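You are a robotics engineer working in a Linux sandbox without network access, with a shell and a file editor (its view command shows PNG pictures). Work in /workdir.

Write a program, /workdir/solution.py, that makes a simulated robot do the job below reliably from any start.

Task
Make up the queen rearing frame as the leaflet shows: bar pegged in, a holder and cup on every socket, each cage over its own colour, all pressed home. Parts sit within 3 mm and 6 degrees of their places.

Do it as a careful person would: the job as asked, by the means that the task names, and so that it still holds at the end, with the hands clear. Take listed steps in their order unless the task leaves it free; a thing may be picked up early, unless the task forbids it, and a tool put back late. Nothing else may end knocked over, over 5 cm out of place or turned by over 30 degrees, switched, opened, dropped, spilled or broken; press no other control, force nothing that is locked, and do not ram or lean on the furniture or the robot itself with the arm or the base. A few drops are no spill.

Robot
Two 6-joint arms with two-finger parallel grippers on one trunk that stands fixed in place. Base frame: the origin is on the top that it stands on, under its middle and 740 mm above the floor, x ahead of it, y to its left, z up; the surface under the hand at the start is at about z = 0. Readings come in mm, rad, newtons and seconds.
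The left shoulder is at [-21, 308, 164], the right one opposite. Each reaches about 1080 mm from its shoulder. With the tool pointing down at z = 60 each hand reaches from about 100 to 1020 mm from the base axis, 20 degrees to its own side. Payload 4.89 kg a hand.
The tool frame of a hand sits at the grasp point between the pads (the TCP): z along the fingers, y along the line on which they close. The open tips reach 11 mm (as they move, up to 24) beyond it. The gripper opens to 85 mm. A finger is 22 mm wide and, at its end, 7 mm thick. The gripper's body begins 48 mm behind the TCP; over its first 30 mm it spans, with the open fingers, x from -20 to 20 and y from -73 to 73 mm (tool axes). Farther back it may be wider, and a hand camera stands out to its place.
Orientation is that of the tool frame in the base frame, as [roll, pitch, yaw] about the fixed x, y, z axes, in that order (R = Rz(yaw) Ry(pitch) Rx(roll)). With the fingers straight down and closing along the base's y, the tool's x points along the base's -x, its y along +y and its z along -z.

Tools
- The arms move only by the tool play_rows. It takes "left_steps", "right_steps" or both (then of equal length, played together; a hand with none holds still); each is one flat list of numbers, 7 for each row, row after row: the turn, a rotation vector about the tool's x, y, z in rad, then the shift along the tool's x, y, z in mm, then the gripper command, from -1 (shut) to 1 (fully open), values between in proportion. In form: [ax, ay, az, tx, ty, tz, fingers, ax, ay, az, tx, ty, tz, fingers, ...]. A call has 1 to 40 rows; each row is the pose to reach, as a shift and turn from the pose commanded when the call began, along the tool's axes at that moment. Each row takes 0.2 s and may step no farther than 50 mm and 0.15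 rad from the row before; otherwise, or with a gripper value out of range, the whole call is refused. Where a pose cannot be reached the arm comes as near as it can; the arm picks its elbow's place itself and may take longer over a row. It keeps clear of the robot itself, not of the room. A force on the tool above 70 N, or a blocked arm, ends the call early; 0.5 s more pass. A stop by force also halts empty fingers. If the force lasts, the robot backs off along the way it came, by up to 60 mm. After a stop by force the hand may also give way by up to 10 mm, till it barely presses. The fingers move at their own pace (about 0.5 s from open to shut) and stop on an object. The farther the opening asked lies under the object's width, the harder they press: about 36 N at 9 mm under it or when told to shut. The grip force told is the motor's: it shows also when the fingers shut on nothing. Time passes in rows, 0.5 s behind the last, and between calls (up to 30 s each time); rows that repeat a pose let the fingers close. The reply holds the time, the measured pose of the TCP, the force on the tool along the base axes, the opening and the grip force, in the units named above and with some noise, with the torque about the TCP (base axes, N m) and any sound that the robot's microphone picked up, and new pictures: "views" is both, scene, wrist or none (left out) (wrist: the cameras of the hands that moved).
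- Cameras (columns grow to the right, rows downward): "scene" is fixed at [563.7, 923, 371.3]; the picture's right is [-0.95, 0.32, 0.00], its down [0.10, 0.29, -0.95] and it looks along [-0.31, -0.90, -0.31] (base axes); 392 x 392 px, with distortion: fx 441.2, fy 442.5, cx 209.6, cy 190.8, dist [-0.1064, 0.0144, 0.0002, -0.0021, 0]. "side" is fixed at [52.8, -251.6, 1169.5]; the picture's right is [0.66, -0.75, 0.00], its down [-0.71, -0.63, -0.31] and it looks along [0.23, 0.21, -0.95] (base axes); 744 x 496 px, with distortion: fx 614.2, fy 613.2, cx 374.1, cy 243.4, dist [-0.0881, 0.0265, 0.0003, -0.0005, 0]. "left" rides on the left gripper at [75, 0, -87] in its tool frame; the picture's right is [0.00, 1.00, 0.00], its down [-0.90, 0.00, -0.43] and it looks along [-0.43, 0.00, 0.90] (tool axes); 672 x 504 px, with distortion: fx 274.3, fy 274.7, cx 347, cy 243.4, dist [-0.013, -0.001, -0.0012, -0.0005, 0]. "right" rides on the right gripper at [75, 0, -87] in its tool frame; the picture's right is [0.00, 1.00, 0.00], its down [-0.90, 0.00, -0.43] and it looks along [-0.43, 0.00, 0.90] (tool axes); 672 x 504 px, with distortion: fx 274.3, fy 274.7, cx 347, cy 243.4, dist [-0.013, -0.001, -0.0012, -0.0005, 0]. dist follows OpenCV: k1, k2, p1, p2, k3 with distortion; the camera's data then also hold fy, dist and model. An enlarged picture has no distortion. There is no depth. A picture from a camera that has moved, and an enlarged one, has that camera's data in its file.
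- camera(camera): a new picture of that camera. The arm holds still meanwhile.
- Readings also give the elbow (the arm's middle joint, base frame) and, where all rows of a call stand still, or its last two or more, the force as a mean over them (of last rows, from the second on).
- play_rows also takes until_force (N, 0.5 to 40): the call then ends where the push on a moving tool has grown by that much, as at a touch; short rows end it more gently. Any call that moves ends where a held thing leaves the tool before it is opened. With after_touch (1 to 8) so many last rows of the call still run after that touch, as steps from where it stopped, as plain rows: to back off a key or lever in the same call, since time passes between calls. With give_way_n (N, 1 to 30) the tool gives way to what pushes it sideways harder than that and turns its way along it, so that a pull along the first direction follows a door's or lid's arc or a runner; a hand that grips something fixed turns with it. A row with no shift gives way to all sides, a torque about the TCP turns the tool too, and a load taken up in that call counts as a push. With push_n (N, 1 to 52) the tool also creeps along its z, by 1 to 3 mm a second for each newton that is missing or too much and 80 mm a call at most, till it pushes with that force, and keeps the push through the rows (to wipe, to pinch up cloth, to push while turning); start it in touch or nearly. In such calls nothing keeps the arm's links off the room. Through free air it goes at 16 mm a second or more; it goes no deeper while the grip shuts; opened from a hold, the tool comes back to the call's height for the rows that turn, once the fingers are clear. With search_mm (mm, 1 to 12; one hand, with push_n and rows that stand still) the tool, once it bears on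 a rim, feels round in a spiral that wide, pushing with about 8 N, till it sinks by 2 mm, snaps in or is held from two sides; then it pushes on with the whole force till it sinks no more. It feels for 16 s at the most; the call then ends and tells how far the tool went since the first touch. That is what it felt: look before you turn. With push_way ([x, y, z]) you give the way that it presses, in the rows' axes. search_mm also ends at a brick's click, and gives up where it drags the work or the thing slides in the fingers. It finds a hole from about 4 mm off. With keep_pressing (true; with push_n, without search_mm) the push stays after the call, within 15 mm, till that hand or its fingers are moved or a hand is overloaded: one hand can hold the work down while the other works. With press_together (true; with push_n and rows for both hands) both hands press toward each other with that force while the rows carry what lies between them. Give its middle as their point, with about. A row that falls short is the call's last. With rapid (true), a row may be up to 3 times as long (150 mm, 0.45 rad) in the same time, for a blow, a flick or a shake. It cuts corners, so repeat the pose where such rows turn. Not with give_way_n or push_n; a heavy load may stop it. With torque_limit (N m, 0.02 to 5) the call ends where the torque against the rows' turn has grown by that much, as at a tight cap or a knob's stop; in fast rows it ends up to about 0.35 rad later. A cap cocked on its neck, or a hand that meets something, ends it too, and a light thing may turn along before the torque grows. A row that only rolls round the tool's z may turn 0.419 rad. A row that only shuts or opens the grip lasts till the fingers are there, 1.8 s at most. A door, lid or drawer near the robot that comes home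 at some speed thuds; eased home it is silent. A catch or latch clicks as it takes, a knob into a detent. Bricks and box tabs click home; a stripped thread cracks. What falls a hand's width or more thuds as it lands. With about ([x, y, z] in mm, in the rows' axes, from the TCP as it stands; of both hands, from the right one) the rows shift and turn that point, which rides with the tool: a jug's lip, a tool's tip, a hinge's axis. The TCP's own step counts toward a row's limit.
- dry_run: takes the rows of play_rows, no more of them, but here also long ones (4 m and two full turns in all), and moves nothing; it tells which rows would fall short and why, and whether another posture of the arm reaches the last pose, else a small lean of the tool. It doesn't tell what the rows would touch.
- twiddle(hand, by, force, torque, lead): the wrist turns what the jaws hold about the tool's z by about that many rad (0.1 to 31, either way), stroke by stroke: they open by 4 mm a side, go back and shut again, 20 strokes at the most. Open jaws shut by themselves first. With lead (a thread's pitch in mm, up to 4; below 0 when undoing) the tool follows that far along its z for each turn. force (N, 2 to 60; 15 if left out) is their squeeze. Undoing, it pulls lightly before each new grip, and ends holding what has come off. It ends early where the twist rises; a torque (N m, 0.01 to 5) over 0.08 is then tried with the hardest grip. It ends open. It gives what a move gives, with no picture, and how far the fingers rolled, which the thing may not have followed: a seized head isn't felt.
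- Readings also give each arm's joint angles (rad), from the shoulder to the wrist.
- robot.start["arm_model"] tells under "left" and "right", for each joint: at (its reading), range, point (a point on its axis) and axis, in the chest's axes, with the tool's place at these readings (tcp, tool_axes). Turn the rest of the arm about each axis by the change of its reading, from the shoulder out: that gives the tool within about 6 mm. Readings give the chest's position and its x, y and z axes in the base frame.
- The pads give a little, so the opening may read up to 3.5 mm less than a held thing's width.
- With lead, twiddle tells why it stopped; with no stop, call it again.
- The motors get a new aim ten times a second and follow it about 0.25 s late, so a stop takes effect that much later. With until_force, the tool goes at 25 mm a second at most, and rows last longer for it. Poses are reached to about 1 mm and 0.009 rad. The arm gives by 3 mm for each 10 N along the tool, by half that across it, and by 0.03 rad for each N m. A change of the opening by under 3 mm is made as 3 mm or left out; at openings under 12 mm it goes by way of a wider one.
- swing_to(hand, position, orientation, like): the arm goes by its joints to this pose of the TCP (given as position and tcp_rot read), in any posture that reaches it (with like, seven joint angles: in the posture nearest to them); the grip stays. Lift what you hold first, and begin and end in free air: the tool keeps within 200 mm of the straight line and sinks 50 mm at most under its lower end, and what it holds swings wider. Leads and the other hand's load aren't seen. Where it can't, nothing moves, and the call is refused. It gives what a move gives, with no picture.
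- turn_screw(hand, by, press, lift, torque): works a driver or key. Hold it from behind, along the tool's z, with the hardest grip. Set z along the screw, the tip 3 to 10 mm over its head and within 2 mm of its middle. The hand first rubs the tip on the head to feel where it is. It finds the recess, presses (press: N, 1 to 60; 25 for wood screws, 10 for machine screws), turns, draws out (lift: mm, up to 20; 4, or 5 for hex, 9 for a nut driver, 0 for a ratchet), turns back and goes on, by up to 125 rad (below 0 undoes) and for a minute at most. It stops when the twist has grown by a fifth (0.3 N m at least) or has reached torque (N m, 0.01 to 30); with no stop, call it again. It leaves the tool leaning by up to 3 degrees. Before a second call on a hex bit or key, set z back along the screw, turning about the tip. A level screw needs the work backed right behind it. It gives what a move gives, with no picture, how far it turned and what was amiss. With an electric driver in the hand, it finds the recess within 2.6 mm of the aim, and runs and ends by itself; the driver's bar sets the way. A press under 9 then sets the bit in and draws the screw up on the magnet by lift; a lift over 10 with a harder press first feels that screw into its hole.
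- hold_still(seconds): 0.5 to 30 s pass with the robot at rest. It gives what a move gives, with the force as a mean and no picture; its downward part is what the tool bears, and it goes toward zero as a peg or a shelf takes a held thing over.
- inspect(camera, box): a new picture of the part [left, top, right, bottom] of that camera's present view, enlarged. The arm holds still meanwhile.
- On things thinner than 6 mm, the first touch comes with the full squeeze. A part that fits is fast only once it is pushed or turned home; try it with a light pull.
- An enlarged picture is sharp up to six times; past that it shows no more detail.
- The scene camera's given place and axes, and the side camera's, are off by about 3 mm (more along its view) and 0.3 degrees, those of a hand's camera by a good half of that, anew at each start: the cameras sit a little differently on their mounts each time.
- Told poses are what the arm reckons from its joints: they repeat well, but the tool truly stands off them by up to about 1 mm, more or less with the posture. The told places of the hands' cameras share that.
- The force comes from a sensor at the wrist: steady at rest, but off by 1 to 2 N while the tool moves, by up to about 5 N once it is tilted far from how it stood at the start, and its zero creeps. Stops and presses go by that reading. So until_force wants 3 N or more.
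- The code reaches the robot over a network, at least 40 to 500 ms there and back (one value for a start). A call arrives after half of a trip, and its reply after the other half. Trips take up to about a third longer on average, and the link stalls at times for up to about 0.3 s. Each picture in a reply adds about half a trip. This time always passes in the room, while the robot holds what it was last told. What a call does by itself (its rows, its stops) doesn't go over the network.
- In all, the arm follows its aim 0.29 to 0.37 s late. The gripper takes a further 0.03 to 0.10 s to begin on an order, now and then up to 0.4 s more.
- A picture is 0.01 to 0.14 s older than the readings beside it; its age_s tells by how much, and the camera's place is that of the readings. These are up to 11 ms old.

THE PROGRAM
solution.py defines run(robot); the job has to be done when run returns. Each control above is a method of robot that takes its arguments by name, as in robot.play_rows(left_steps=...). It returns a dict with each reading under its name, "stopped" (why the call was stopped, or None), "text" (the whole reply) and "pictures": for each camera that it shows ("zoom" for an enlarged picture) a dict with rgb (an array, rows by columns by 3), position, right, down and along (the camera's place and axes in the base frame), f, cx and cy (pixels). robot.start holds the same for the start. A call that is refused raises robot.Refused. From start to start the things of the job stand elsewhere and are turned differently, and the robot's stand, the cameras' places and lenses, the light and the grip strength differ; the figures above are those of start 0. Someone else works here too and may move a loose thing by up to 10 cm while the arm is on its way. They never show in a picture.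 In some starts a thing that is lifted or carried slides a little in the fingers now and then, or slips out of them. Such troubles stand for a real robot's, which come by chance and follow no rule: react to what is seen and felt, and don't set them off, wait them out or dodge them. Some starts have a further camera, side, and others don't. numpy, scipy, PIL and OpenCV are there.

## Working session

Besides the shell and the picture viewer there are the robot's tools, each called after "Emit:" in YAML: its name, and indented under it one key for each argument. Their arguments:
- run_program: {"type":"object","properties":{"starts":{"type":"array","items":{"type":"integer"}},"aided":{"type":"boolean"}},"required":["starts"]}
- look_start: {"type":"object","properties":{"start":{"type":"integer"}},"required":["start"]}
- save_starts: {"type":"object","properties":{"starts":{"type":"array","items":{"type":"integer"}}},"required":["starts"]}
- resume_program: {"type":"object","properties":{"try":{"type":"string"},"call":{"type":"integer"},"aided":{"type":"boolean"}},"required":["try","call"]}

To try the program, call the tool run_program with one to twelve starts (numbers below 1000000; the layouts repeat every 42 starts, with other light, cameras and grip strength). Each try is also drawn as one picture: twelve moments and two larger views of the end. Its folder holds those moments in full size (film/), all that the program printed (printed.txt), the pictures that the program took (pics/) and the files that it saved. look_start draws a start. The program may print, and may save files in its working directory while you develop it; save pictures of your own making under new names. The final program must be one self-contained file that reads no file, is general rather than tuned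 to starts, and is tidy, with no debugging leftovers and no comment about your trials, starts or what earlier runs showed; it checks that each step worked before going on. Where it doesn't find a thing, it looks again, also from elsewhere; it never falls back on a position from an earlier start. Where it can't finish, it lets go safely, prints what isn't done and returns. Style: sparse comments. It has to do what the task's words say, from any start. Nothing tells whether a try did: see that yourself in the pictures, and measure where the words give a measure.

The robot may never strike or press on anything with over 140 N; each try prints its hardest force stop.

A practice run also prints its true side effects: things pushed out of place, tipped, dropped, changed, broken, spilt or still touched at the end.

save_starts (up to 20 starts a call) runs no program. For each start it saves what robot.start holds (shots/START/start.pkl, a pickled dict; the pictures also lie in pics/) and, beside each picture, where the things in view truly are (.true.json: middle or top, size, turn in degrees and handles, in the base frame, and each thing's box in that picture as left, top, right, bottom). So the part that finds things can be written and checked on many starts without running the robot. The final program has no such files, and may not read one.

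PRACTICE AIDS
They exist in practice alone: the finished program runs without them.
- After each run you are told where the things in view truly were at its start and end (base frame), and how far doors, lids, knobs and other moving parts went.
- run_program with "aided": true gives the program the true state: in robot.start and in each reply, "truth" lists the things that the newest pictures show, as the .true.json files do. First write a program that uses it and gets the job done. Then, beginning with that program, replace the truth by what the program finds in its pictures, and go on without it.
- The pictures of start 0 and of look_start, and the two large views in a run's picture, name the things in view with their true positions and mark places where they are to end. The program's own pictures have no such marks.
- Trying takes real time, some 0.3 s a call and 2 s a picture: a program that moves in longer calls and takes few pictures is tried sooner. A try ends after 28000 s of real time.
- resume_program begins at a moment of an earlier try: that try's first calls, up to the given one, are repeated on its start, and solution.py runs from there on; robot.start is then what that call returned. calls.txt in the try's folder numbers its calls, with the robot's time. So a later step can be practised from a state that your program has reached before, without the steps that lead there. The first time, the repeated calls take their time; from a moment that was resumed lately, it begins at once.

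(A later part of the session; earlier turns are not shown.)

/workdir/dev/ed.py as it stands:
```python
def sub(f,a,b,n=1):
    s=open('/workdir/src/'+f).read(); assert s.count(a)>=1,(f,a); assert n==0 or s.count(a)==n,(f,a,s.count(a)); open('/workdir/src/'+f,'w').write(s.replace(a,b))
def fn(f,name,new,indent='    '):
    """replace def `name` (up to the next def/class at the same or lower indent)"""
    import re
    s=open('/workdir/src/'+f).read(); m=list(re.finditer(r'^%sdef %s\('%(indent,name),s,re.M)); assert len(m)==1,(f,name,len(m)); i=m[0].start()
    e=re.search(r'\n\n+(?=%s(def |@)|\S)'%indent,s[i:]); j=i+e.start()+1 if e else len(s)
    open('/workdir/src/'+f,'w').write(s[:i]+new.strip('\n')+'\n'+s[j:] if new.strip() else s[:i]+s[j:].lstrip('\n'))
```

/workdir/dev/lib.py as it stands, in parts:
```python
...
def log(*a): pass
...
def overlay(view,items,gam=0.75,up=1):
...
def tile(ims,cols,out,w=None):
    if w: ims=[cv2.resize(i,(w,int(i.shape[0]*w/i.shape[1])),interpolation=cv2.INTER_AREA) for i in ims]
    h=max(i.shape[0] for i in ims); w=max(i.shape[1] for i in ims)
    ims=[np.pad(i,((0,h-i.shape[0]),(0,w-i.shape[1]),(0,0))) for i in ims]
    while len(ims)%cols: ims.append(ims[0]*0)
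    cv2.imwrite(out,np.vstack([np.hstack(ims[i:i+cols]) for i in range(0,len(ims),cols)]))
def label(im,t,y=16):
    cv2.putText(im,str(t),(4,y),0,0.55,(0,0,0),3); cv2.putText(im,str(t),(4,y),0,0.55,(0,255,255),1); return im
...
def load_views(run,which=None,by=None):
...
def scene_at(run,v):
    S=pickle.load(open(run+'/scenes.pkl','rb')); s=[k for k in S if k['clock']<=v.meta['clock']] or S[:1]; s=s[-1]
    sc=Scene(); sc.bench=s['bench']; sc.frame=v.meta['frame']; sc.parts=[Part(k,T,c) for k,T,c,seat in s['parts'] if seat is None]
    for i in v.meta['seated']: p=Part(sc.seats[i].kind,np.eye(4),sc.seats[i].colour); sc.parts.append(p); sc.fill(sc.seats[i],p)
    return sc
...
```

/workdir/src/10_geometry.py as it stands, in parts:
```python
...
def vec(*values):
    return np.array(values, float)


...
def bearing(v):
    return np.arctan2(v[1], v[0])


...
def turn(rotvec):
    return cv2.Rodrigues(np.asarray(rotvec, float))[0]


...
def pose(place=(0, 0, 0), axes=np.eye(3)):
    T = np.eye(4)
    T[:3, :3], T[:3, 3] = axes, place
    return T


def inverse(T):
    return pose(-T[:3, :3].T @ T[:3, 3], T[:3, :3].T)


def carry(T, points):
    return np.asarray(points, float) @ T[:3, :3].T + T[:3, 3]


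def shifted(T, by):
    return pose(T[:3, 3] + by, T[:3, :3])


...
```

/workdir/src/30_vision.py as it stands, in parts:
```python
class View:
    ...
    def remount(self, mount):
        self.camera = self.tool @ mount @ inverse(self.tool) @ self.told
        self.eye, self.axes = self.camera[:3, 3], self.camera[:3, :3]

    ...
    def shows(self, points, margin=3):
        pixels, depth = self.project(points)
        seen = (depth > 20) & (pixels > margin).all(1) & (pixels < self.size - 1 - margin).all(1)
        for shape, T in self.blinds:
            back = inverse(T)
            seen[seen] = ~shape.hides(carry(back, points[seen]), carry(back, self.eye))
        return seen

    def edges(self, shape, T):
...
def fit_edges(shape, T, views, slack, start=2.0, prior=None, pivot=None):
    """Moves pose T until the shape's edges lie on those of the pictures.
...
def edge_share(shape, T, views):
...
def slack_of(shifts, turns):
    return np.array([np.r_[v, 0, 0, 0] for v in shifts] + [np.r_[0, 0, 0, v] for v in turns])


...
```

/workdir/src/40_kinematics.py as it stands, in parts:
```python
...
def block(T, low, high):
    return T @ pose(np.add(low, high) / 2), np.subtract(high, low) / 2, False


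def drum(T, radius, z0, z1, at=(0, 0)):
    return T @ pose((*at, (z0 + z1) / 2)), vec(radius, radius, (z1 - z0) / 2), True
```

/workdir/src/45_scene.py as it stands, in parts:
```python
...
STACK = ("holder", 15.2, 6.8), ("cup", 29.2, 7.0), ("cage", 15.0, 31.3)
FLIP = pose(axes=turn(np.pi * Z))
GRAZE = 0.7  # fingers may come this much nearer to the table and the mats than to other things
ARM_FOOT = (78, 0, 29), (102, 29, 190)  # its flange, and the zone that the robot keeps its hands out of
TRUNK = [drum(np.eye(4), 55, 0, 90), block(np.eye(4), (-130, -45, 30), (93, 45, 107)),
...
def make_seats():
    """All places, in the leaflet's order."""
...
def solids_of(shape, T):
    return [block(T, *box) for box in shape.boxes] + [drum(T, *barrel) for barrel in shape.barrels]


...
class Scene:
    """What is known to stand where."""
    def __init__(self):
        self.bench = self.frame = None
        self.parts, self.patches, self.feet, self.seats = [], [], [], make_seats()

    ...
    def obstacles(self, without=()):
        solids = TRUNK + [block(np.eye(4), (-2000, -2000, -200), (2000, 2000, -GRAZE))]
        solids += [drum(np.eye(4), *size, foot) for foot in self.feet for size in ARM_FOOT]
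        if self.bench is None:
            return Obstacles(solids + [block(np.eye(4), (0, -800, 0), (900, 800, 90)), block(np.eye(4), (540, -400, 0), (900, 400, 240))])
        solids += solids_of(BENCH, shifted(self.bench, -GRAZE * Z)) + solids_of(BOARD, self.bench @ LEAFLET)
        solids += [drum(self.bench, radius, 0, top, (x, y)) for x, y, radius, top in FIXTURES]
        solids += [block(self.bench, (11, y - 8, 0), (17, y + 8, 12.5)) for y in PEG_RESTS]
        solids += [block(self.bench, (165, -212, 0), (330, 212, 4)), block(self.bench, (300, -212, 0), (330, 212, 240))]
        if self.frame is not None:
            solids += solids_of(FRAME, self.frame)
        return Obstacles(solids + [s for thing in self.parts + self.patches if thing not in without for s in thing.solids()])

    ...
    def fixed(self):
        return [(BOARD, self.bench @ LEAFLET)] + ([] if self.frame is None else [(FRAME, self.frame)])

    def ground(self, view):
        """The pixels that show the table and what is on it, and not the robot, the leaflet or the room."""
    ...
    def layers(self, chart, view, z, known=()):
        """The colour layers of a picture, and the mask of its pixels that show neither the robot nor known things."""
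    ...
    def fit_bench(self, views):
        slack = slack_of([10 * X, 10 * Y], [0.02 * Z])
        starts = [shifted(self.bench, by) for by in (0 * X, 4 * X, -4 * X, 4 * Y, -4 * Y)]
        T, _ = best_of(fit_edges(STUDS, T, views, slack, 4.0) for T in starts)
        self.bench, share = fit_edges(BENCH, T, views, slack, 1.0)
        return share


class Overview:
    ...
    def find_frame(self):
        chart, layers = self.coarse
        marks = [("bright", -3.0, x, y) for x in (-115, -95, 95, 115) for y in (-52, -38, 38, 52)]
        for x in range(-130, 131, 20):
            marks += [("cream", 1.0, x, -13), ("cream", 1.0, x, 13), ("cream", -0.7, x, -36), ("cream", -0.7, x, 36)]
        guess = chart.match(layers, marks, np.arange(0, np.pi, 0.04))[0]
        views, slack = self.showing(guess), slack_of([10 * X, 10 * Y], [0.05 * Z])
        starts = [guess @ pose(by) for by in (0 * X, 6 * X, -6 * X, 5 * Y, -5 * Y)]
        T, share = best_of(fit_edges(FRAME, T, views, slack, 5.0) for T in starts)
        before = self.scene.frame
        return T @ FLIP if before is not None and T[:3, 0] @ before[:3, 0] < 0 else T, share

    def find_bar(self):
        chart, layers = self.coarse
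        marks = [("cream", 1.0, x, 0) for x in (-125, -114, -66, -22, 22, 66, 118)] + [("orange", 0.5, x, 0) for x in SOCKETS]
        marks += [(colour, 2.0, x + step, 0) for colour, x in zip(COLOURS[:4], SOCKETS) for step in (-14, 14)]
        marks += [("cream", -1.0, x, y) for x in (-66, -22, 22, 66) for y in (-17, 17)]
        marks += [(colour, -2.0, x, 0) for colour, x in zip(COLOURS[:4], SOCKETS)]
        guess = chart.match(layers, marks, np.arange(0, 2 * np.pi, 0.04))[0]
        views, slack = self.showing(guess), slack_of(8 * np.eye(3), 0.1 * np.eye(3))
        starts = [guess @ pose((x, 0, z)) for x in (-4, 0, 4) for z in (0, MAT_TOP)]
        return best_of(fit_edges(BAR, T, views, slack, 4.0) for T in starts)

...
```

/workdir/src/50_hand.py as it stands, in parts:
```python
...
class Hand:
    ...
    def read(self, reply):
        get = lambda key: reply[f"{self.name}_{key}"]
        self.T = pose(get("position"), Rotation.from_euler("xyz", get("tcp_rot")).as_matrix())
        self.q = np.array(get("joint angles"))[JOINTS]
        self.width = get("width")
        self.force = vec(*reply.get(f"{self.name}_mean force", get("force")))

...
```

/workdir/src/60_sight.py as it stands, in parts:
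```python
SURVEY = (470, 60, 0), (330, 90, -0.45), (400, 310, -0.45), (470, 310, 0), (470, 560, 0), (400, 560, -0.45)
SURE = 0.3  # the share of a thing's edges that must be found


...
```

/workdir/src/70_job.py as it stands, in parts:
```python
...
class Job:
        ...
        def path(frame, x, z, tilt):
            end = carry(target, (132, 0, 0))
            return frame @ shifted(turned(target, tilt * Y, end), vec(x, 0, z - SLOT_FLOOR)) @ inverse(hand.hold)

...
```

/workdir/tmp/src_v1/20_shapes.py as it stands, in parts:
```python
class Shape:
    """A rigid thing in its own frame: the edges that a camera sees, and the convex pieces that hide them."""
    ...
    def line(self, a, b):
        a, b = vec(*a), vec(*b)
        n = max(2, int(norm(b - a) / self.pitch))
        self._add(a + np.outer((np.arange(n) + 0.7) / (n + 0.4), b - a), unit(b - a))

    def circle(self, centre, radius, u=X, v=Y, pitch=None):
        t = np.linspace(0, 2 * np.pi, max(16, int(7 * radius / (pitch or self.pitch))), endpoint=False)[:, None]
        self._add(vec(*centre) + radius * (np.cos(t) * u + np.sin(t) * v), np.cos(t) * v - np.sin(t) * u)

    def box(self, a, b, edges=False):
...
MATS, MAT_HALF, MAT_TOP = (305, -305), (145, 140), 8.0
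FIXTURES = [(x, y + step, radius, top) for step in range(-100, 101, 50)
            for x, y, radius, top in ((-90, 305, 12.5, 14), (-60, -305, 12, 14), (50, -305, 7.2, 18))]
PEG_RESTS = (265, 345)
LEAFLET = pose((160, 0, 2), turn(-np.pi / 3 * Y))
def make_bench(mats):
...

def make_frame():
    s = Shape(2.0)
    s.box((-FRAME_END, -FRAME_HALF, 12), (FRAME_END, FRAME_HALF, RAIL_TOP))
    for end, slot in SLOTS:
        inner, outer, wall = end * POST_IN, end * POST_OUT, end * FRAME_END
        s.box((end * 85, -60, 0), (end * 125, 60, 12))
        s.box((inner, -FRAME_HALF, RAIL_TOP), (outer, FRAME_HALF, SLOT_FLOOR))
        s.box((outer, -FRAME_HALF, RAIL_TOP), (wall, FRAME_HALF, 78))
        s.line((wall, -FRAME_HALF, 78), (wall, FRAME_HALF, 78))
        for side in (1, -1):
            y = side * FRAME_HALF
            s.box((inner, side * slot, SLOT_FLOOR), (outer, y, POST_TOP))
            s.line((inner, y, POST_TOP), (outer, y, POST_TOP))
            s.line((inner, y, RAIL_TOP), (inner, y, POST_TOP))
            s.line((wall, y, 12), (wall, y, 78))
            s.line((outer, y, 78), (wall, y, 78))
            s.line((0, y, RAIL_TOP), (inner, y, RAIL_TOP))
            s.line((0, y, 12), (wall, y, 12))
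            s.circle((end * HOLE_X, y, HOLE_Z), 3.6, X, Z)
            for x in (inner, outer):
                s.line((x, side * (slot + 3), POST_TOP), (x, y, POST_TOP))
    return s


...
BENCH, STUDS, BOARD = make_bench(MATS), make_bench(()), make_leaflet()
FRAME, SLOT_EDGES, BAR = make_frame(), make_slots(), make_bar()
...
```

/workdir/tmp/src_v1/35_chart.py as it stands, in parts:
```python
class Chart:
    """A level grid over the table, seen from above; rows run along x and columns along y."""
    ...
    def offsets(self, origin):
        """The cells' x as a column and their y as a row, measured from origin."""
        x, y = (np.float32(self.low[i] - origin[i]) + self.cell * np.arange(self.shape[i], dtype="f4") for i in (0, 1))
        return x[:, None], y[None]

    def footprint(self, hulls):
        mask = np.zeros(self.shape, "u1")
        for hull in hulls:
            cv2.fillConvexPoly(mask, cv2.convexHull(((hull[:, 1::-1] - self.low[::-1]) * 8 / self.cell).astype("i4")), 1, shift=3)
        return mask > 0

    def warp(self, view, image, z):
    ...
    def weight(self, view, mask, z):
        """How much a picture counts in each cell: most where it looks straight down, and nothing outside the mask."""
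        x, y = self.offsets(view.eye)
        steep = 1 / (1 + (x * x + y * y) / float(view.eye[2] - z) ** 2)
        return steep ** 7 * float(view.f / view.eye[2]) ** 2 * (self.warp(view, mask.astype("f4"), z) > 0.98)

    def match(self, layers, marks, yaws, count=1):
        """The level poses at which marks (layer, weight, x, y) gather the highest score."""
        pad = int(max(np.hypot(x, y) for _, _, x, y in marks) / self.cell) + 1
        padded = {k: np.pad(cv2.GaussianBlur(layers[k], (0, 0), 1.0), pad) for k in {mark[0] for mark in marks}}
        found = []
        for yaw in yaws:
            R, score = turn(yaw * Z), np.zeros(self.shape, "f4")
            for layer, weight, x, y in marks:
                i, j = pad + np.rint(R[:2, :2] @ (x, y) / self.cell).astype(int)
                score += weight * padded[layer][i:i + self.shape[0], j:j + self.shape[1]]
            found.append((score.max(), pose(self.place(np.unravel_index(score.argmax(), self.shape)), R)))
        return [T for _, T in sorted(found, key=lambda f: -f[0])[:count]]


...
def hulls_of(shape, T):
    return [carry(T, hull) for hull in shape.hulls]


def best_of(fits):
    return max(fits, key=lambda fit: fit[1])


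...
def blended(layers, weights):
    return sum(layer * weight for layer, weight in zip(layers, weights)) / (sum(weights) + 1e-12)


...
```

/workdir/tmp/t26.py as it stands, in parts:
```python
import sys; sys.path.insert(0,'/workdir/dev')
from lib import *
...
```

View /workdir/tmp/a.png

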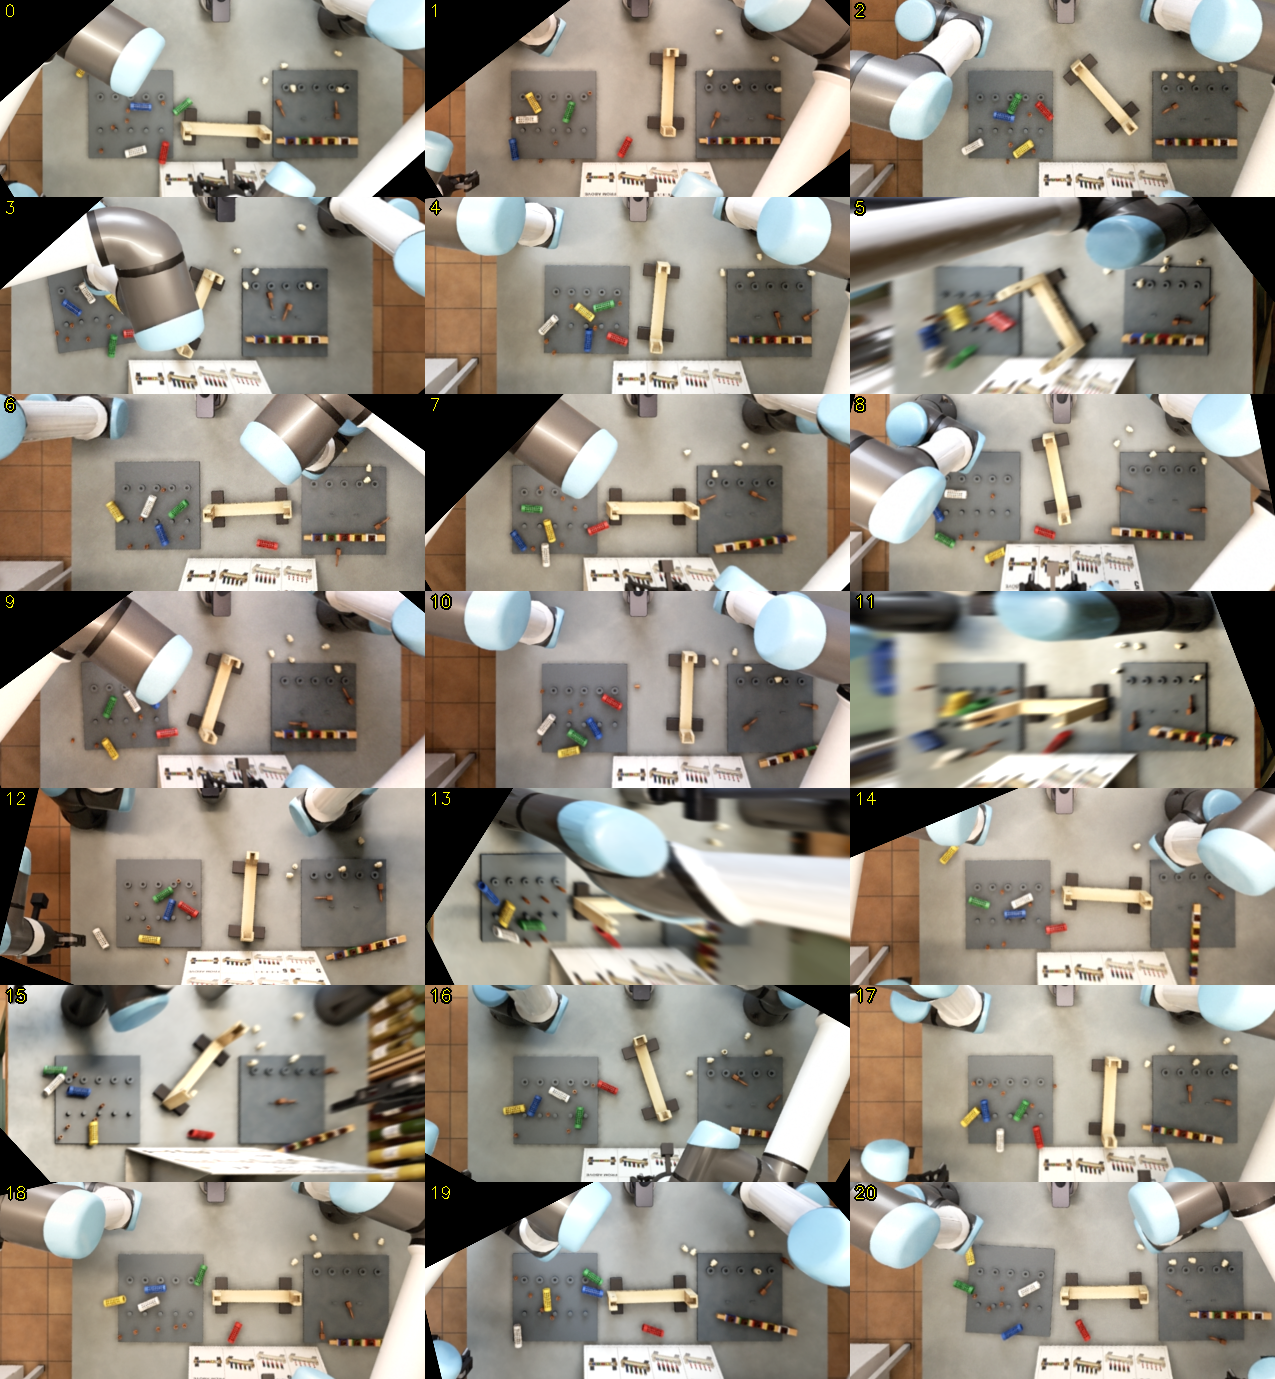

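View /workdir/tmp/b.png

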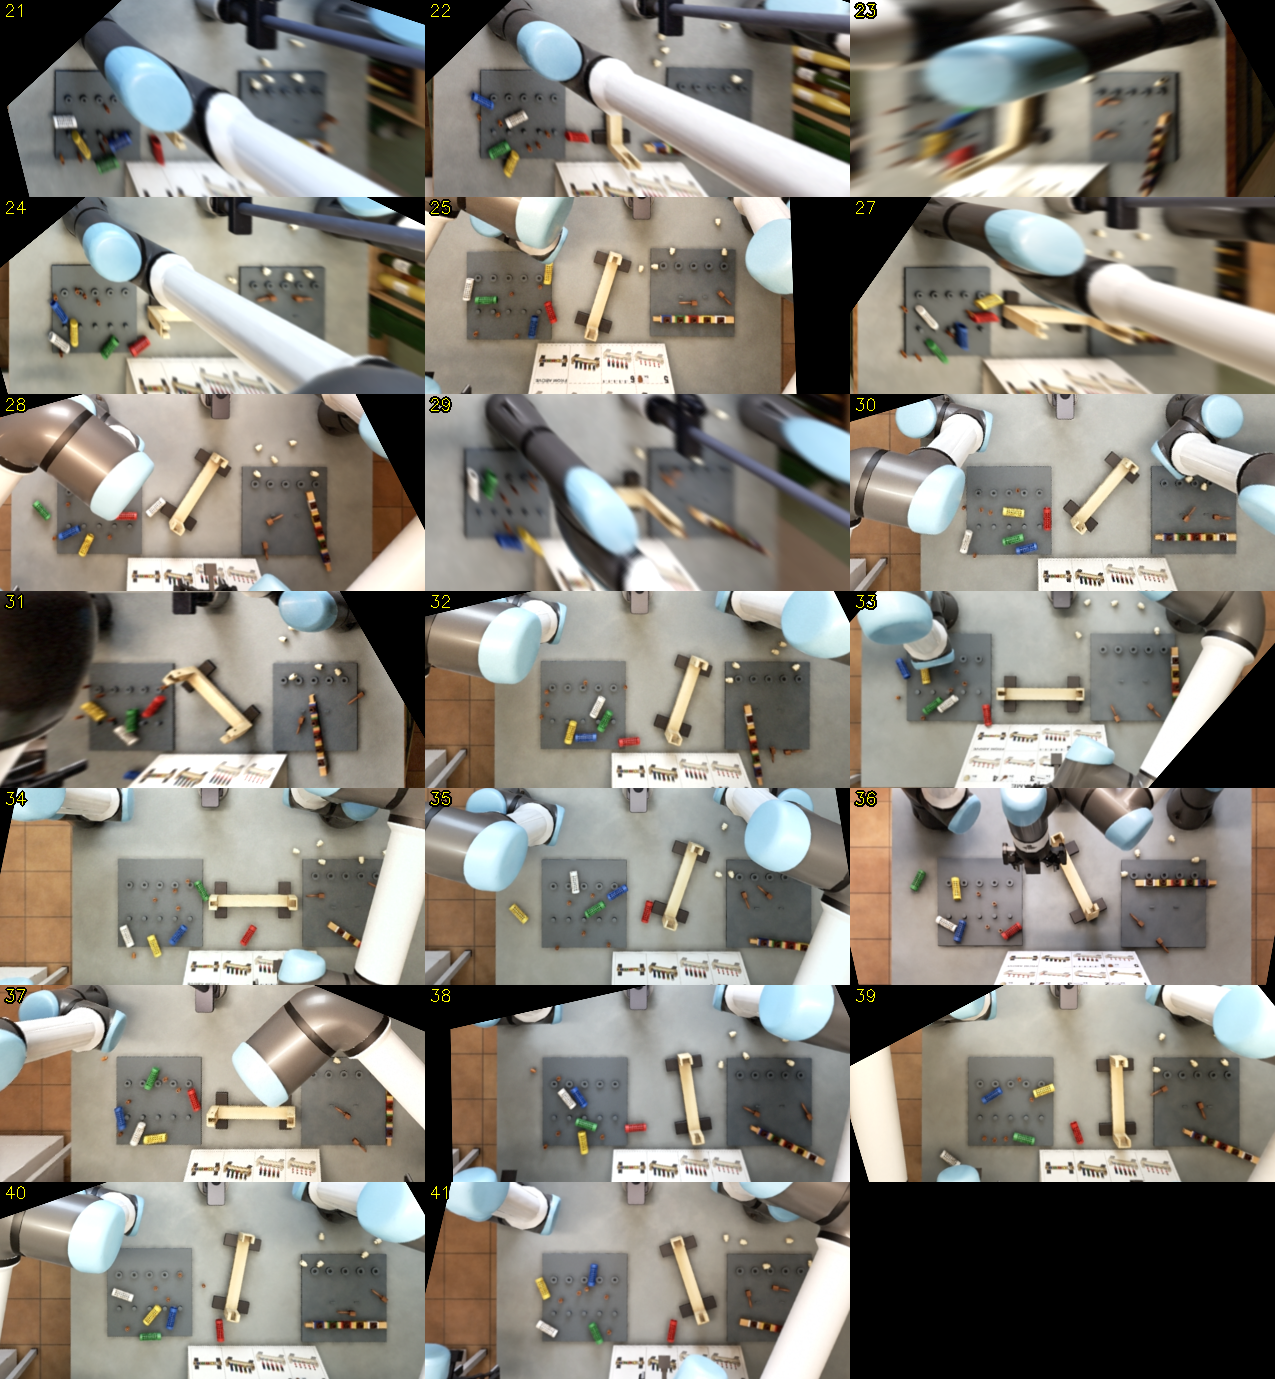

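```bash
cd /workdir && cp -r src tmp/src_v2 && grep -n "bench\|BENCH\|STUDS\|FIXTURES\|MATS\|PEG_RESTS\|LEAFLET\|BOARD\|TABLE" src/*.py | cut -c1-170; cat > tmp/t27.py <<'E'
import sys; sys.path.insert(0,'/workdir/dev')
from lib import *
s=Shape(5.0); s.box((-2, -212, -8), (308, 212, 1),edges=True)
ims=[]
for run,n in (('029_start0',range(24)),):
    vs=load_views('runs/'+run,n); sc=scene_at('runs/'+run,vs[0])
    T=sc.bench@LEAFLET
    for v in vs:
        if len(v.edges(s,T)[0])>60: ims.append(label(overlay(v,[(s,T)],0.9),v.number))
tile(ims[:6],2,'tmp/a.png',620)
E
python3 tmp/t27.py
```

```text
src/20_shapes.py:94:# The bench is the table with its two mats and the leaflet. Its origin lies midway between the mats.
src/20_shapes.py:95:TABLE = (-426, -600), (365, 600)
src/20_shapes.py:96:MATS, MAT_HALF, MAT_TOP = (305, -305), (145, 140), 8.0
src/20_shapes.py:97:FIXTURES = [(x, y + step, radius, top) for step in range(-100, 101, 50)
src/20_shapes.py:99:PEG_RESTS = (265, 345)
src/20_shapes.py:100:LEAFLET = pose((160, 0, 2), turn(-np.pi / 3 * Y))
src/20_shapes.py:103:def make_bench(mats):
src/20_shapes.py:107:    for x, y, radius, top in FIXTURES:
src/20_shapes.py:220:BENCH, STUDS, BOARD = make_bench(MATS), make_bench(()), make_leaflet()
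src/45_scene.py:82:        self.bench = self.frame = None
src/45_scene.py:114:        if self.bench is None:
src/45_scene.py:116:        solids += solids_of(BENCH, shifted(self.bench, -GRAZE * Z)) + solids_of(BOARD, self.bench @ LEAFLET)
src/45_scene.py:117:        solids += [drum(self.bench, radius, 0, top, (x, y)) for x, y, radius, top in FIXTURES]
src/45_scene.py:118:        solids += [block(self.bench, (11, y - 8, 0), (17, y + 8, 12.5)) for y in PEG_RESTS]
src/45_scene.py:119:        solids += [block(self.bench, (165, -212, 0), (330, 212, 4)), block(self.bench, (300, -212, 0), (330, 212, 240))]
src/45_scene.py:126:        x, y, _ = np.abs(carry(inverse(self.bench), point))
src/45_scene.py:127:        return MAT_TOP if x < MAT_HALF[0] and abs(y - MATS[0]) < MAT_HALF[1] else 0.0
src/45_scene.py:130:        return [(BOARD, self.bench @ LEAFLET)] + ([] if self.frame is None else [(FRAME, self.frame)])
src/45_scene.py:136:        if self.bench is None:
src/45_scene.py:138:        top = [(x, y, 0) for x in (TABLE[0][0] + 4, TABLE[1][0] - 4) for y in (TABLE[0][1] + 4, TABLE[1][1] - 4)]
src/45_scene.py:140:        return outline(view, [carry(self.bench, top)]) & ~outline(view, hulls + [carry(self.bench, wedge)], 3)
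src/45_scene.py:148:        level = np.where(chart.footprint(hulls_of(BENCH, self.bench)), np.float32(0.74), np.float32(1))
src/45_scene.py:152:    def find_bench(self, views):
src/45_scene.py:153:        chart, self.bench, layers = Chart((-100, -800), (850, 800), 4.0), None, []
src/45_scene.py:160:        for y, sign, side, step in itertools.product(MATS, (1, -1), (1, -1), range(-120, 121, 30)):
src/45_scene.py:162:        self.bench = chart.match([layer], marks, np.arange(-0.3, 0.31, 0.02))[0]
src/45_scene.py:163:        return self.fit_bench(views)
src/45_scene.py:165:    def fit_bench(self, views):
src/45_scene.py:167:        starts = [shifted(self.bench, by) for by in (0 * X, 4 * X, -4 * X, 4 * Y, -4 * Y)]
src/45_scene.py:168:        T, _ = best_of(fit_edges(STUDS, T, views, slack, 4.0) for T in starts)
src/45_scene.py:169:        self.bench, share = fit_edges(BENCH, T, views, slack, 1.0)
src/45_scene.py:180:        self.corners = carry(scene.bench, [(*corner, 0) for corner in TABLE])[:, :2]
src/55_plan.py:188:        spots = [carry(scene.bench, (x, y, 0)) for x in range(-180, 121, 20) for y in range(-460, 461, 20)]
src/60_sight.py:44:        """Finds the bench, the frame and every loose part."""
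src/60_sight.py:47:        if first and scene.find_bench(views[::2]) < 0.15:
src/60_sight.py:48:            scene.bench = None
src/60_sight.py:65:            log("bench", scene.fit_bench(views), scene.bench[:3, 3])
```

View /workdir/tmp/a.png

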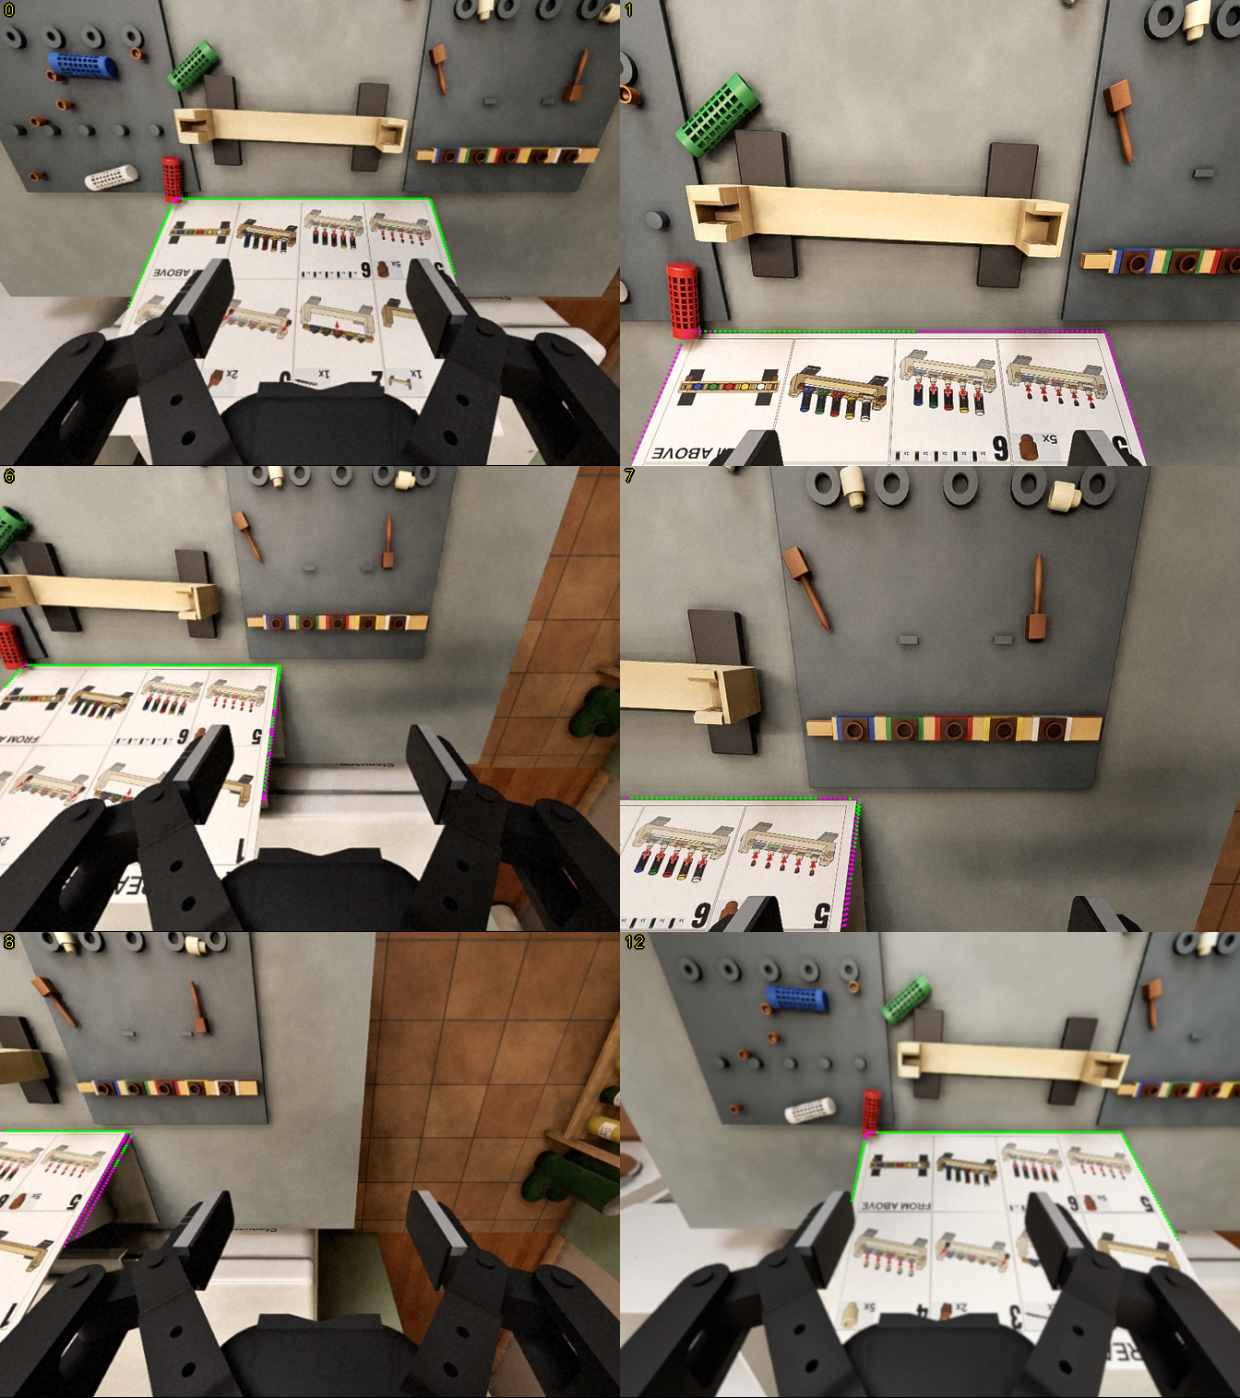

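```bash
cd /workdir && cat > tmp/e1.py <<'E'
import sys; sys.path.insert(0,'/workdir/dev')
from ed import *
s=open('src/20_shapes.py').read()
i=s.index('# The bench is the table'); j=s.index('def make_frame')
s=s[:i]+'''# The bench is the table with the leaflet. Its origin lies midway between the usual places of the two mats.
TABLE = (-426, -600), (365, 600)
LEAFLET = pose((160, 0, 2), turn(-np.pi / 3 * Y))
MAT_PLACES, MAT_HALF, MAT_TOP = (305, -305), (145, 140), 8.0
GRAZE = 0.7  # fingers may come this much nearer to the table and the mats than to other things


def make_mat(rows, rests=()):
    """A mat with rests for pegs and rows of five rings or studs, each given as (x, radius, top)."""
    s = Shape(5.0)
    s.box((-MAT_HALF[0], -MAT_HALF[1], 0), (*MAT_HALF, MAT_TOP), edges=True)
    s.boxes = [((-MAT_HALF[0], -MAT_HALF[1], 0), (*MAT_HALF, MAT_TOP - GRAZE))] + [((11, y - 8, 0), (17, y + 8, 12.5)) for y in rests]
    for (x, radius, top), y in itertools.product(rows, range(-100, 101, 50)):
        s.circle((x, y, top), radius, pitch=1.5)
        s.barrels.append((radius, 0, top, (x, y)))
    return s


def make_leaflet():
    s = Shape(5.0)
    s.box((0, -212, -8), (308, 212, 0))
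    s.line((0, -210, 0), (0, 210, 0))
    for y in (-210, 210):
        s.line((0, y, 0), (290, y, 0))
    return s


'''+s[j:]
s=s.replace("BENCH, STUDS, BOARD = make_bench(MATS), make_bench(()), make_leaflet()\n","MATS = make_mat([(-90, 12.5, 14)], (-40, 40)), make_mat([(-60, 12, 14), (50, 7.2, 18)])\nBOARD = make_leaflet()\n")
open('src/20_shapes.py','w').write(s)
f='45_scene.py'
sub(f,"GRAZE = 0.7  # fingers may come this much nearer to the table and the mats than to other things\n","")
sub(f,"self.parts, self.patches, self.feet, self.seats = [], [], [], make_seats()","self.mats, self.parts, self.patches, self.feet, self.seats = {}, [], [], [], make_seats()")
sub(f,'''        solids += solids_of(BENCH, shifted(self.bench, -GRAZE * Z)) + solids_of(BOARD, self.bench @ LEAFLET)
        solids += [drum(self.bench, radius, 0, top, (x, y)) for x, y, radius, top in FIXTURES]
        solids += [block(self.bench, (11, y - 8, 0), (17, y + 8, 12.5)) for y in PEG_RESTS]
''','''        solids += [solid for thing in [*self.mats.items(), *self.fixed()] for solid in solids_of(*thing)]
''')
sub(f,'''        if self.frame is not None:
            solids += solids_of(FRAME, self.frame)
''','')
sub(f,'''        x, y, _ = np.abs(carry(inverse(self.bench), point))
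        return MAT_TOP if x < MAT_HALF[0] and abs(y - MATS[0]) < MAT_HALF[1] else 0.0
''','''        return MAT_TOP * any((np.abs(carry(inverse(T), point)[:2]) < MAT_HALF).all() for T in self.mats.values())
''')
sub(f,"level = np.where(chart.footprint(hulls_of(BENCH, self.bench)), np.float32(0.74), np.float32(1))",
 "on_mat = chart.footprint([hull for mat in self.mats.items() for hull in hulls_of(*mat)])\n        level = np.where(on_mat, np.float32(0.74), np.float32(1))")
fn(f,'find_bench','''
    def find_bench(self, views):
        """Finds the leaflet and the mats. Gives the least share of their edges that was found."""
        chart, self.bench, layers = Chart((-100, -800), (850, 800), 4.0), None, []
        for view in views:
            shade = np.log(view.rgb.mean(2, dtype="f4") + 8)
            contrast = shade - cv2.GaussianBlur(shade, (0, 0), 20 * view.f / view.eye[2])
            layers.append(chart.warp(view, contrast.clip(-0.15, 0.15), MAT_TOP))
        layer = blended(layers, [chart.weight(view, self.ground(view), MAT_TOP) for view in views])
        rim = [mark for sign, side, step in itertools.product((1, -1), (1, -1), range(-120, 121, 20)) for mark in (
            (0, sign, side * (MAT_HALF[0] + 7 * sign), step), (0, sign, step, side * (MAT_HALF[1] + 7 * sign)))]
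        marks = [(0, -sign, 160 - 8 * sign, y) for y in range(-200, 201, 20) for sign in (1, -1)]
        marks += [(0, sign, x, y + place) for _, sign, x, y in rim for place in MAT_PLACES]
        guess, slack = chart.match([layer], marks, np.arange(-0.3, 0.31, 0.02)), slack_of([10 * X, 10 * Y], [0.02 * Z])
        board = guess @ LEAFLET
        for way in (X, Y, X):
            board, share = best_of(fit_edges(BOARD, shifted(board, by * way), views, slack, 4.0) for by in range(-32, 33, 8))
        self.bench = board @ inverse(LEAFLET)
        for mat, place in zip(MATS, MAT_PLACES):
            x, y = chart.offsets(carry(self.bench, place * Y))
            self.mats[mat] = chart.match([layer * (np.hypot(x, y) < 290)], rim, np.arange(-0.5, 0.51, 0.02))
        return min(share, *(self.fit_mat(mat, views, 6.0) for mat in MATS))
''')
fn(f,'fit_bench','''
    def fit_mat(self, mat, views, spread):
        T, slack = self.mats[mat], slack_of([10 * X, 10 * Y], [0.03 * Z])
        views = [view for view in views if view.shows(T[None, :3, 3], 20)[0]]
        starts = [shifted(T, spread * vec(x, y, 0)) for x in (-1, 0, 1) for y in (-1, 0, 1)]
        T, share = best_of(fit_edges(mat, S, views, slack, 3.0) for S in starts)
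        log("   mat", T[:3, 3], round(bearing(T[:3, 0]) * 57.3, 2), share)
        if share > SURE:
            self.mats[mat] = T
        return share
''')
sub(f,"FLIP = pose(axes=turn(np.pi * Z))\n","FLIP = pose(axes=turn(np.pi * Z))\nSURE = 0.3  # the share of a thing's edges that must be found\n")
sub('60_sight.py',"SURE = 0.3  # the share of a thing's edges that must be found\n","")
sub(f,"np.arange(0, np.pi, 0.04))[0]","np.arange(0, np.pi, 0.04))")
sub(f,"np.arange(0, 2 * np.pi, 0.04))[0]","np.arange(0, 2 * np.pi, 0.04))")
sub('35_chart.py',"def match(self, layers, marks, yaws, count=1):\n        \"\"\"The level poses at","def match(self, layers, marks, yaws):\n        \"\"\"The level pose at")
sub('35_chart.py',"return [T for _, T in sorted(found, key=lambda f: -f[0])[:count]]","return max(found, key=lambda match: match[0])[1]")
sub('60_sight.py','''            log("bench", scene.fit_bench(views), scene.bench[:3, 3])
''','''            for mat in MATS:
                scene.fit_mat(mat, views, 3.0)
''')
E
python3 tmp/e1.py && cat > tmp/t23.py <<'E'
import sys; sys.path.insert(0,'/workdir/dev')
import lib
from lib import *
import time
lib.log=lambda *a: print(*a,end=' ')
for run in sys.argv[1:]:
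    run='runs/'+run
    vs=load_views(run,range(24))
    for v in vs: v.remount(np.eye(4))
    sc=Scene(); t=time.time(); print(run[5:],end='')
    sh=sc.find_bench(vs[::2]); a=sc.bench
    print('| bench',a[:2,3],round(bearing(a[:3,0])*57.3,2),round(edge_share(BOARD,a@LEAFLET,vs[::2]),2),round(time.time()-t,1))
    if '029' in run:
        last={v.meta['hand']:v.meta['mount'] for v in load_views(run,range(40,70))}
        for v in vs: v.remount(last.get(v.meta['hand'],np.eye(4)))
        for m in MATS: sc.fit_mat(m,vs,3.0)
        print(round(time.time()-t,1))
E
python3 tmp/t23.py 029_start{0,2,12,20,33} 021_start{15,31,38} 018_start{8,10,25,37} | sed -E 's/(0\.[0-9]{2})[0-9]+/\1/g'
```

```text
029_start0   mat [380.31 334.3    0.  ] -0.02 0.64    mat [ 379.25 -276.17    0.  ] -1.23 0.40 | bench [379.03  29.2 ] 0.03 0.79 5.2
   mat [380.09 334.5    0.  ] -0.01 0.67    mat [ 379.79 -275.09    0.  ] -0.39 0.50 9.0
029_start2   mat [382.81 430.71   0.  ] -0.22 0.57    mat [ 378.96 -175.88    0.  ] -0.16 0.50 | bench [379.92 129.28] -0.54 0.72 5.1
   mat [381.14 433.19   0.  ] -0.24 0.63    mat [ 379.18 -175.33    0.  ] -0.04 0.58 8.9
029_start12   mat [379.79 434.9    0.  ] -0.29 0.57    mat [ 379.11 -173.06    0.  ] -0.96 0.49 | bench [379.84 130.32] -0.04 0.75 5.1
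   mat [379.91 434.88   0.  ] -0.14 0.64    mat [ 379.78 -175.09    0.  ] -0.21 0.61 9.0
029_start20   mat [378.08 450.56   0.  ] 0.59 0.56    mat [ 355.32 -172.79    0.  ] -4.85 0.38 | bench [381.28 130.46] -0.2 0.7 4.9
   mat [374.93 452.31   0.  ] 0.68 0.65    mat [ 355.75 -173.54    0.  ] -3.99 0.48 8.7
029_start33   mat [280.72 251.38   0.  ] 0.08 0.25    mat [ 281.6  -375.94    0.  ] -0.21 0.51 | bench [278.47 -70.12] -0.11 0.65 4.5
   mat [285.27 256.4    0.  ] -0.9 0.20    mat [ 280.03 -375.13    0.  ] 0.04 0.58 7.1
021_start15   mat [379.6  231.55   0.  ] 0.12 0.62    mat [ 379.41 -377.22    0.  ] -1.57 0.49 | bench [378.59 -73.05] -0.25 0.66 5.1
021_start31   mat [378.43 337.85   0.  ] -0.15 0.49    mat [ 379.38 -275.97    0.  ] 0.02 0.50 | bench [379.58  28.93] 0.49 0.65 5.2
021_start38   mat [382.31 434.34   0.  ] -0.2 0.56    mat [ 378.89 -175.12    0.  ] 0.05 0.55 | bench [379.13 131.33] -0.33 0.82 5.1
018_start8   mat [333.03 337.58   0.  ] -0.34 0.43    mat [ 330.77 -274.5     0.  ] -0.04 0.53 | bench [329.92  30.11] -0.22 0.81 5.0
018_start10   mat [382.01 433.72   0.  ] -0.06 0.65    mat [ 379.91 -174.24    0.  ] -0.23 0.49 | bench [380.35 131.51] -0.45 0.68 4.6
018_start25   mat [320.62 181.77   0.  ] -0.3 0.55    mat [ 327.46 -427.39    0.  ] 1.36 0.41 | bench [ 328.75 -119.13] 0.09 0.63 4.1
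018_start37   mat [382.22 473.91   0.  ] -0.7 0.22    mat [ 379.04 -175.46    0.  ] -0.03 0.54 | bench [382.16 142.94] 0.09 0.71 4.9
```

```bash
cd /workdir && cat > tmp/e2.py <<'E'
import sys; sys.path.insert(0,'/workdir/dev')
from ed import *
fn('35_chart.py','match','''
    def match(self, layers, marks, yaws, count=1):
        """The level poses at which marks (layer, weight, x, y) gather the highest scores."""
        pad = int(max(np.hypot(x, y) for _, _, x, y in marks) / self.cell) + 1
        padded = {k: np.pad(cv2.GaussianBlur(layers[k], (0, 0), 1.0), pad) for k in {mark[0] for mark in marks}}
        best, turns = np.full(self.shape, -np.inf), np.zeros(self.shape)
        for yaw in yaws:
            R, score = turn(yaw * Z), np.zeros(self.shape, "f4")
            for layer, weight, x, y in marks:
                i, j = pad + np.rint(R[:2, :2] @ (x, y) / self.cell).astype(int)
                score += weight * padded[layer][i:i + self.shape[0], j:j + self.shape[1]]
            turns[score > best], best = yaw, np.maximum(best, score)
        peaks = sorted(map(tuple, np.argwhere(best == ndimage.maximum_filter(best, 5))), key=lambda peak: -best[peak])
        return [pose(self.place(peak), turn(turns[peak] * Z)) for peak in peaks[:count]]
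''')
f='45_scene.py'
sub(f,"np.arange(0, np.pi, 0.04))","np.arange(0, np.pi, 0.04))[0]")
sub(f,"np.arange(0, 2 * np.pi, 0.04))","np.arange(0, 2 * np.pi, 0.04))[0]")
sub(f,'''        guess, slack = chart.match([layer], marks, np.arange(-0.3, 0.31, 0.02)), slack_of([10 * X, 10 * Y], [0.02 * Z])
        board = guess @ LEAFLET
''','''        board, slack = chart.match([layer], marks, np.arange(-0.3, 0.31, 0.02))[0] @ LEAFLET, slack_of([10 * X, 10 * Y], [0.02 * Z])
''')
sub(f,"for way in (X, Y, X):","for way in (X, Y, Y):")
sub(f,"range(-32, 33, 8))","range(-35, 36, 7))")
sub(f,'''            x, y = chart.offsets(carry(self.bench, place * Y))
            self.mats[mat] = chart.match([layer * (np.hypot(x, y) < 290)], rim, np.arange(-0.5, 0.51, 0.02))
        return min(share, *(self.fit_mat(mat, views, 6.0) for mat in MATS))
''','''            usual = self.bench @ pose(place * Y)
            near = np.hypot(*chart.offsets(usual[:3, 3])) < 290
            guesses = [usual] + chart.match([layer * near], rim, np.arange(-0.5, 0.51, 0.02), 4)
            share = min(share, self.fit_mat(mat, guesses, views))
        return share
''')
fn(f,'fit_mat','''
    def fit_mat(self, mat, guesses, views):
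        views, slack = [view for view in views if view.shows(guesses[0][None, :3, 3], 20)[0]], slack_of([10 * X, 10 * Y], [0.03 * Z])
        T, share = best_of(fit_edges(mat, guess, views, slack, 6.0) for guess in guesses)
        for size in (6, 3):
            moves = [pose(size * way) for way in (X, -X, Y, -Y)] + [pose(axes=turn(size / 200 * way)) for way in (Z, -Z)]
            T, share = best_of([(T, share)] + [fit_edges(mat, T @ move, views, slack, size / 2) for move in moves])
        log("   mat", T[:3, 3], round(bearing(T[:3, 0]) * 57.3, 2), share)
        if share > SURE:
            self.mats[mat] = T
        return share
''')
sub('60_sight.py','''            for mat in MATS:
                scene.fit_mat(mat, views, 3.0)
''','''            for mat, T in scene.mats.items():
                scene.fit_mat(mat, [T], views)
''')
E
python3 tmp/e2.py && sed -i 's/sc.fit_mat(m,vs,3.0)/sc.fit_mat(m,[sc.mats[m]],vs)/' tmp/t23.py && python3 tmp/t23.py 029_start{0,2,12,20,33} 021_start{15,31,38} 018_start{8,10,25,37} | sed -E 's/(0\.[0-9]{2})[0-9]+/\1/g'
```

```text
029_start0   mat [380.33 334.35   0.  ] -0.0 0.64    mat [ 380.26 -274.67    0.  ] 0.08 0.47 | bench [379.03  29.21] 0.03 0.8 8.0
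   mat [380.06 334.48   0.  ] -0.04 0.67    mat [ 380.11 -274.51    0.  ] 0.06 0.52 13.0
029_start2   mat [382.86 430.79   0.  ] -0.26 0.57    mat [ 379.42 -176.24    0.  ] -0.61 0.51 | bench [379.92 129.28] -0.54 0.72 7.0
   mat [381.13 433.14   0.  ] -0.24 0.63    mat [ 379.33 -175.41    0.  ] -0.26 0.57 12.6
029_start12   mat [379.66 434.64   0.  ] -0.31 0.58    mat [ 380.17 -173.4     0.  ] 0.05 0.54 | bench [379.84 130.32] -0.04 0.75 8.0
   mat [379.91 434.88   0.  ] -0.13 0.64    mat [ 380.1  -174.48    0.  ] -0.04 0.61 13.5
029_start20   mat [377.73 450.42   0.  ] 0.6 0.55    mat [ 357.82 -173.47    0.  ] -3.0 0.44 | bench [381.32 130.46] -0.23 0.7 7.9
   mat [374.93 452.28   0.  ] 0.67 0.65    mat [ 356.19 -173.45    0.  ] -3.73 0.49 13.4
029_start33   mat [282.8  233.55   0.  ] -0.16 0.47    mat [ 279.67 -375.51    0.  ] 0.04 0.52 | bench [278.48 -70.12] -0.11 0.65 6.5
   mat [279.47 234.74   0.  ] -0.03 0.56    mat [ 280.26 -374.97    0.  ] 0.18 0.58 10.1
021_start15   mat [379.75 231.56   0.  ] 0.05 0.62    mat [ 377.88 -378.55    0.  ] -0.13 0.56 | bench [378.57 -73.02] -0.25 0.66 7.9
021_start31   mat [378.63 337.44   0.  ] -0.35 0.50    mat [ 382.08 -276.16    0.  ] 0.44 0.51 | bench [379.58  28.93] 0.49 0.65 7.5
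021_start38   mat [382.22 434.38   0.  ] -0.25 0.56    mat [ 379.09 -174.68    0.  ] 0.2 0.56 | bench [379.13 131.33] -0.33 0.82 7.6
018_start8   mat [331.92 333.03   0.  ] -0.03 0.57    mat [ 330.41 -275.19    0.  ] -0.2 0.55 | bench [329.92  30.11] -0.22 0.81 7.4
018_start10   mat [381.96 433.68   0.  ] -0.07 0.65    mat [ 379.85 -174.75    0.  ] -0.02 0.50 | bench [380.35 131.51] -0.45 0.68 7.5
018_start25   mat [320.45 181.9    0.  ] -0.26 0.55    mat [ 329.16 -426.13    0.  ] 0.09 0.52 | bench [ 328.75 -119.13] 0.09 0.63 6.8
018_start37   mat [383.15 433.91   0.  ] -0.1 0.53    mat [ 380.74 -175.93    0.  ] 0.32 0.56 | bench [382.16 142.84] 0.11 0.71 7.3
```

```bash
cd /workdir && cat > tmp/t27.py <<'E'
import sys; sys.path.insert(0,'/workdir/dev')
from lib import *
ims=[]
for run in ('018_start37','029_start20'):
    vs=load_views('runs/'+run,range(24)); sc=Scene(); sc.find_bench(vs[::2])
    T=sc.bench@LEAFLET
    for v in vs:
        if v.number in ((0,12) if '37' in run else (5,17)): ims.append(label(overlay(v,[(BOARD,T)]+list(sc.mats.items()),0.8),v.number))
tile(ims[:6],2,'tmp/a.png',620)
E
python3 tmp/t27.py
```

```text
(no output)
```

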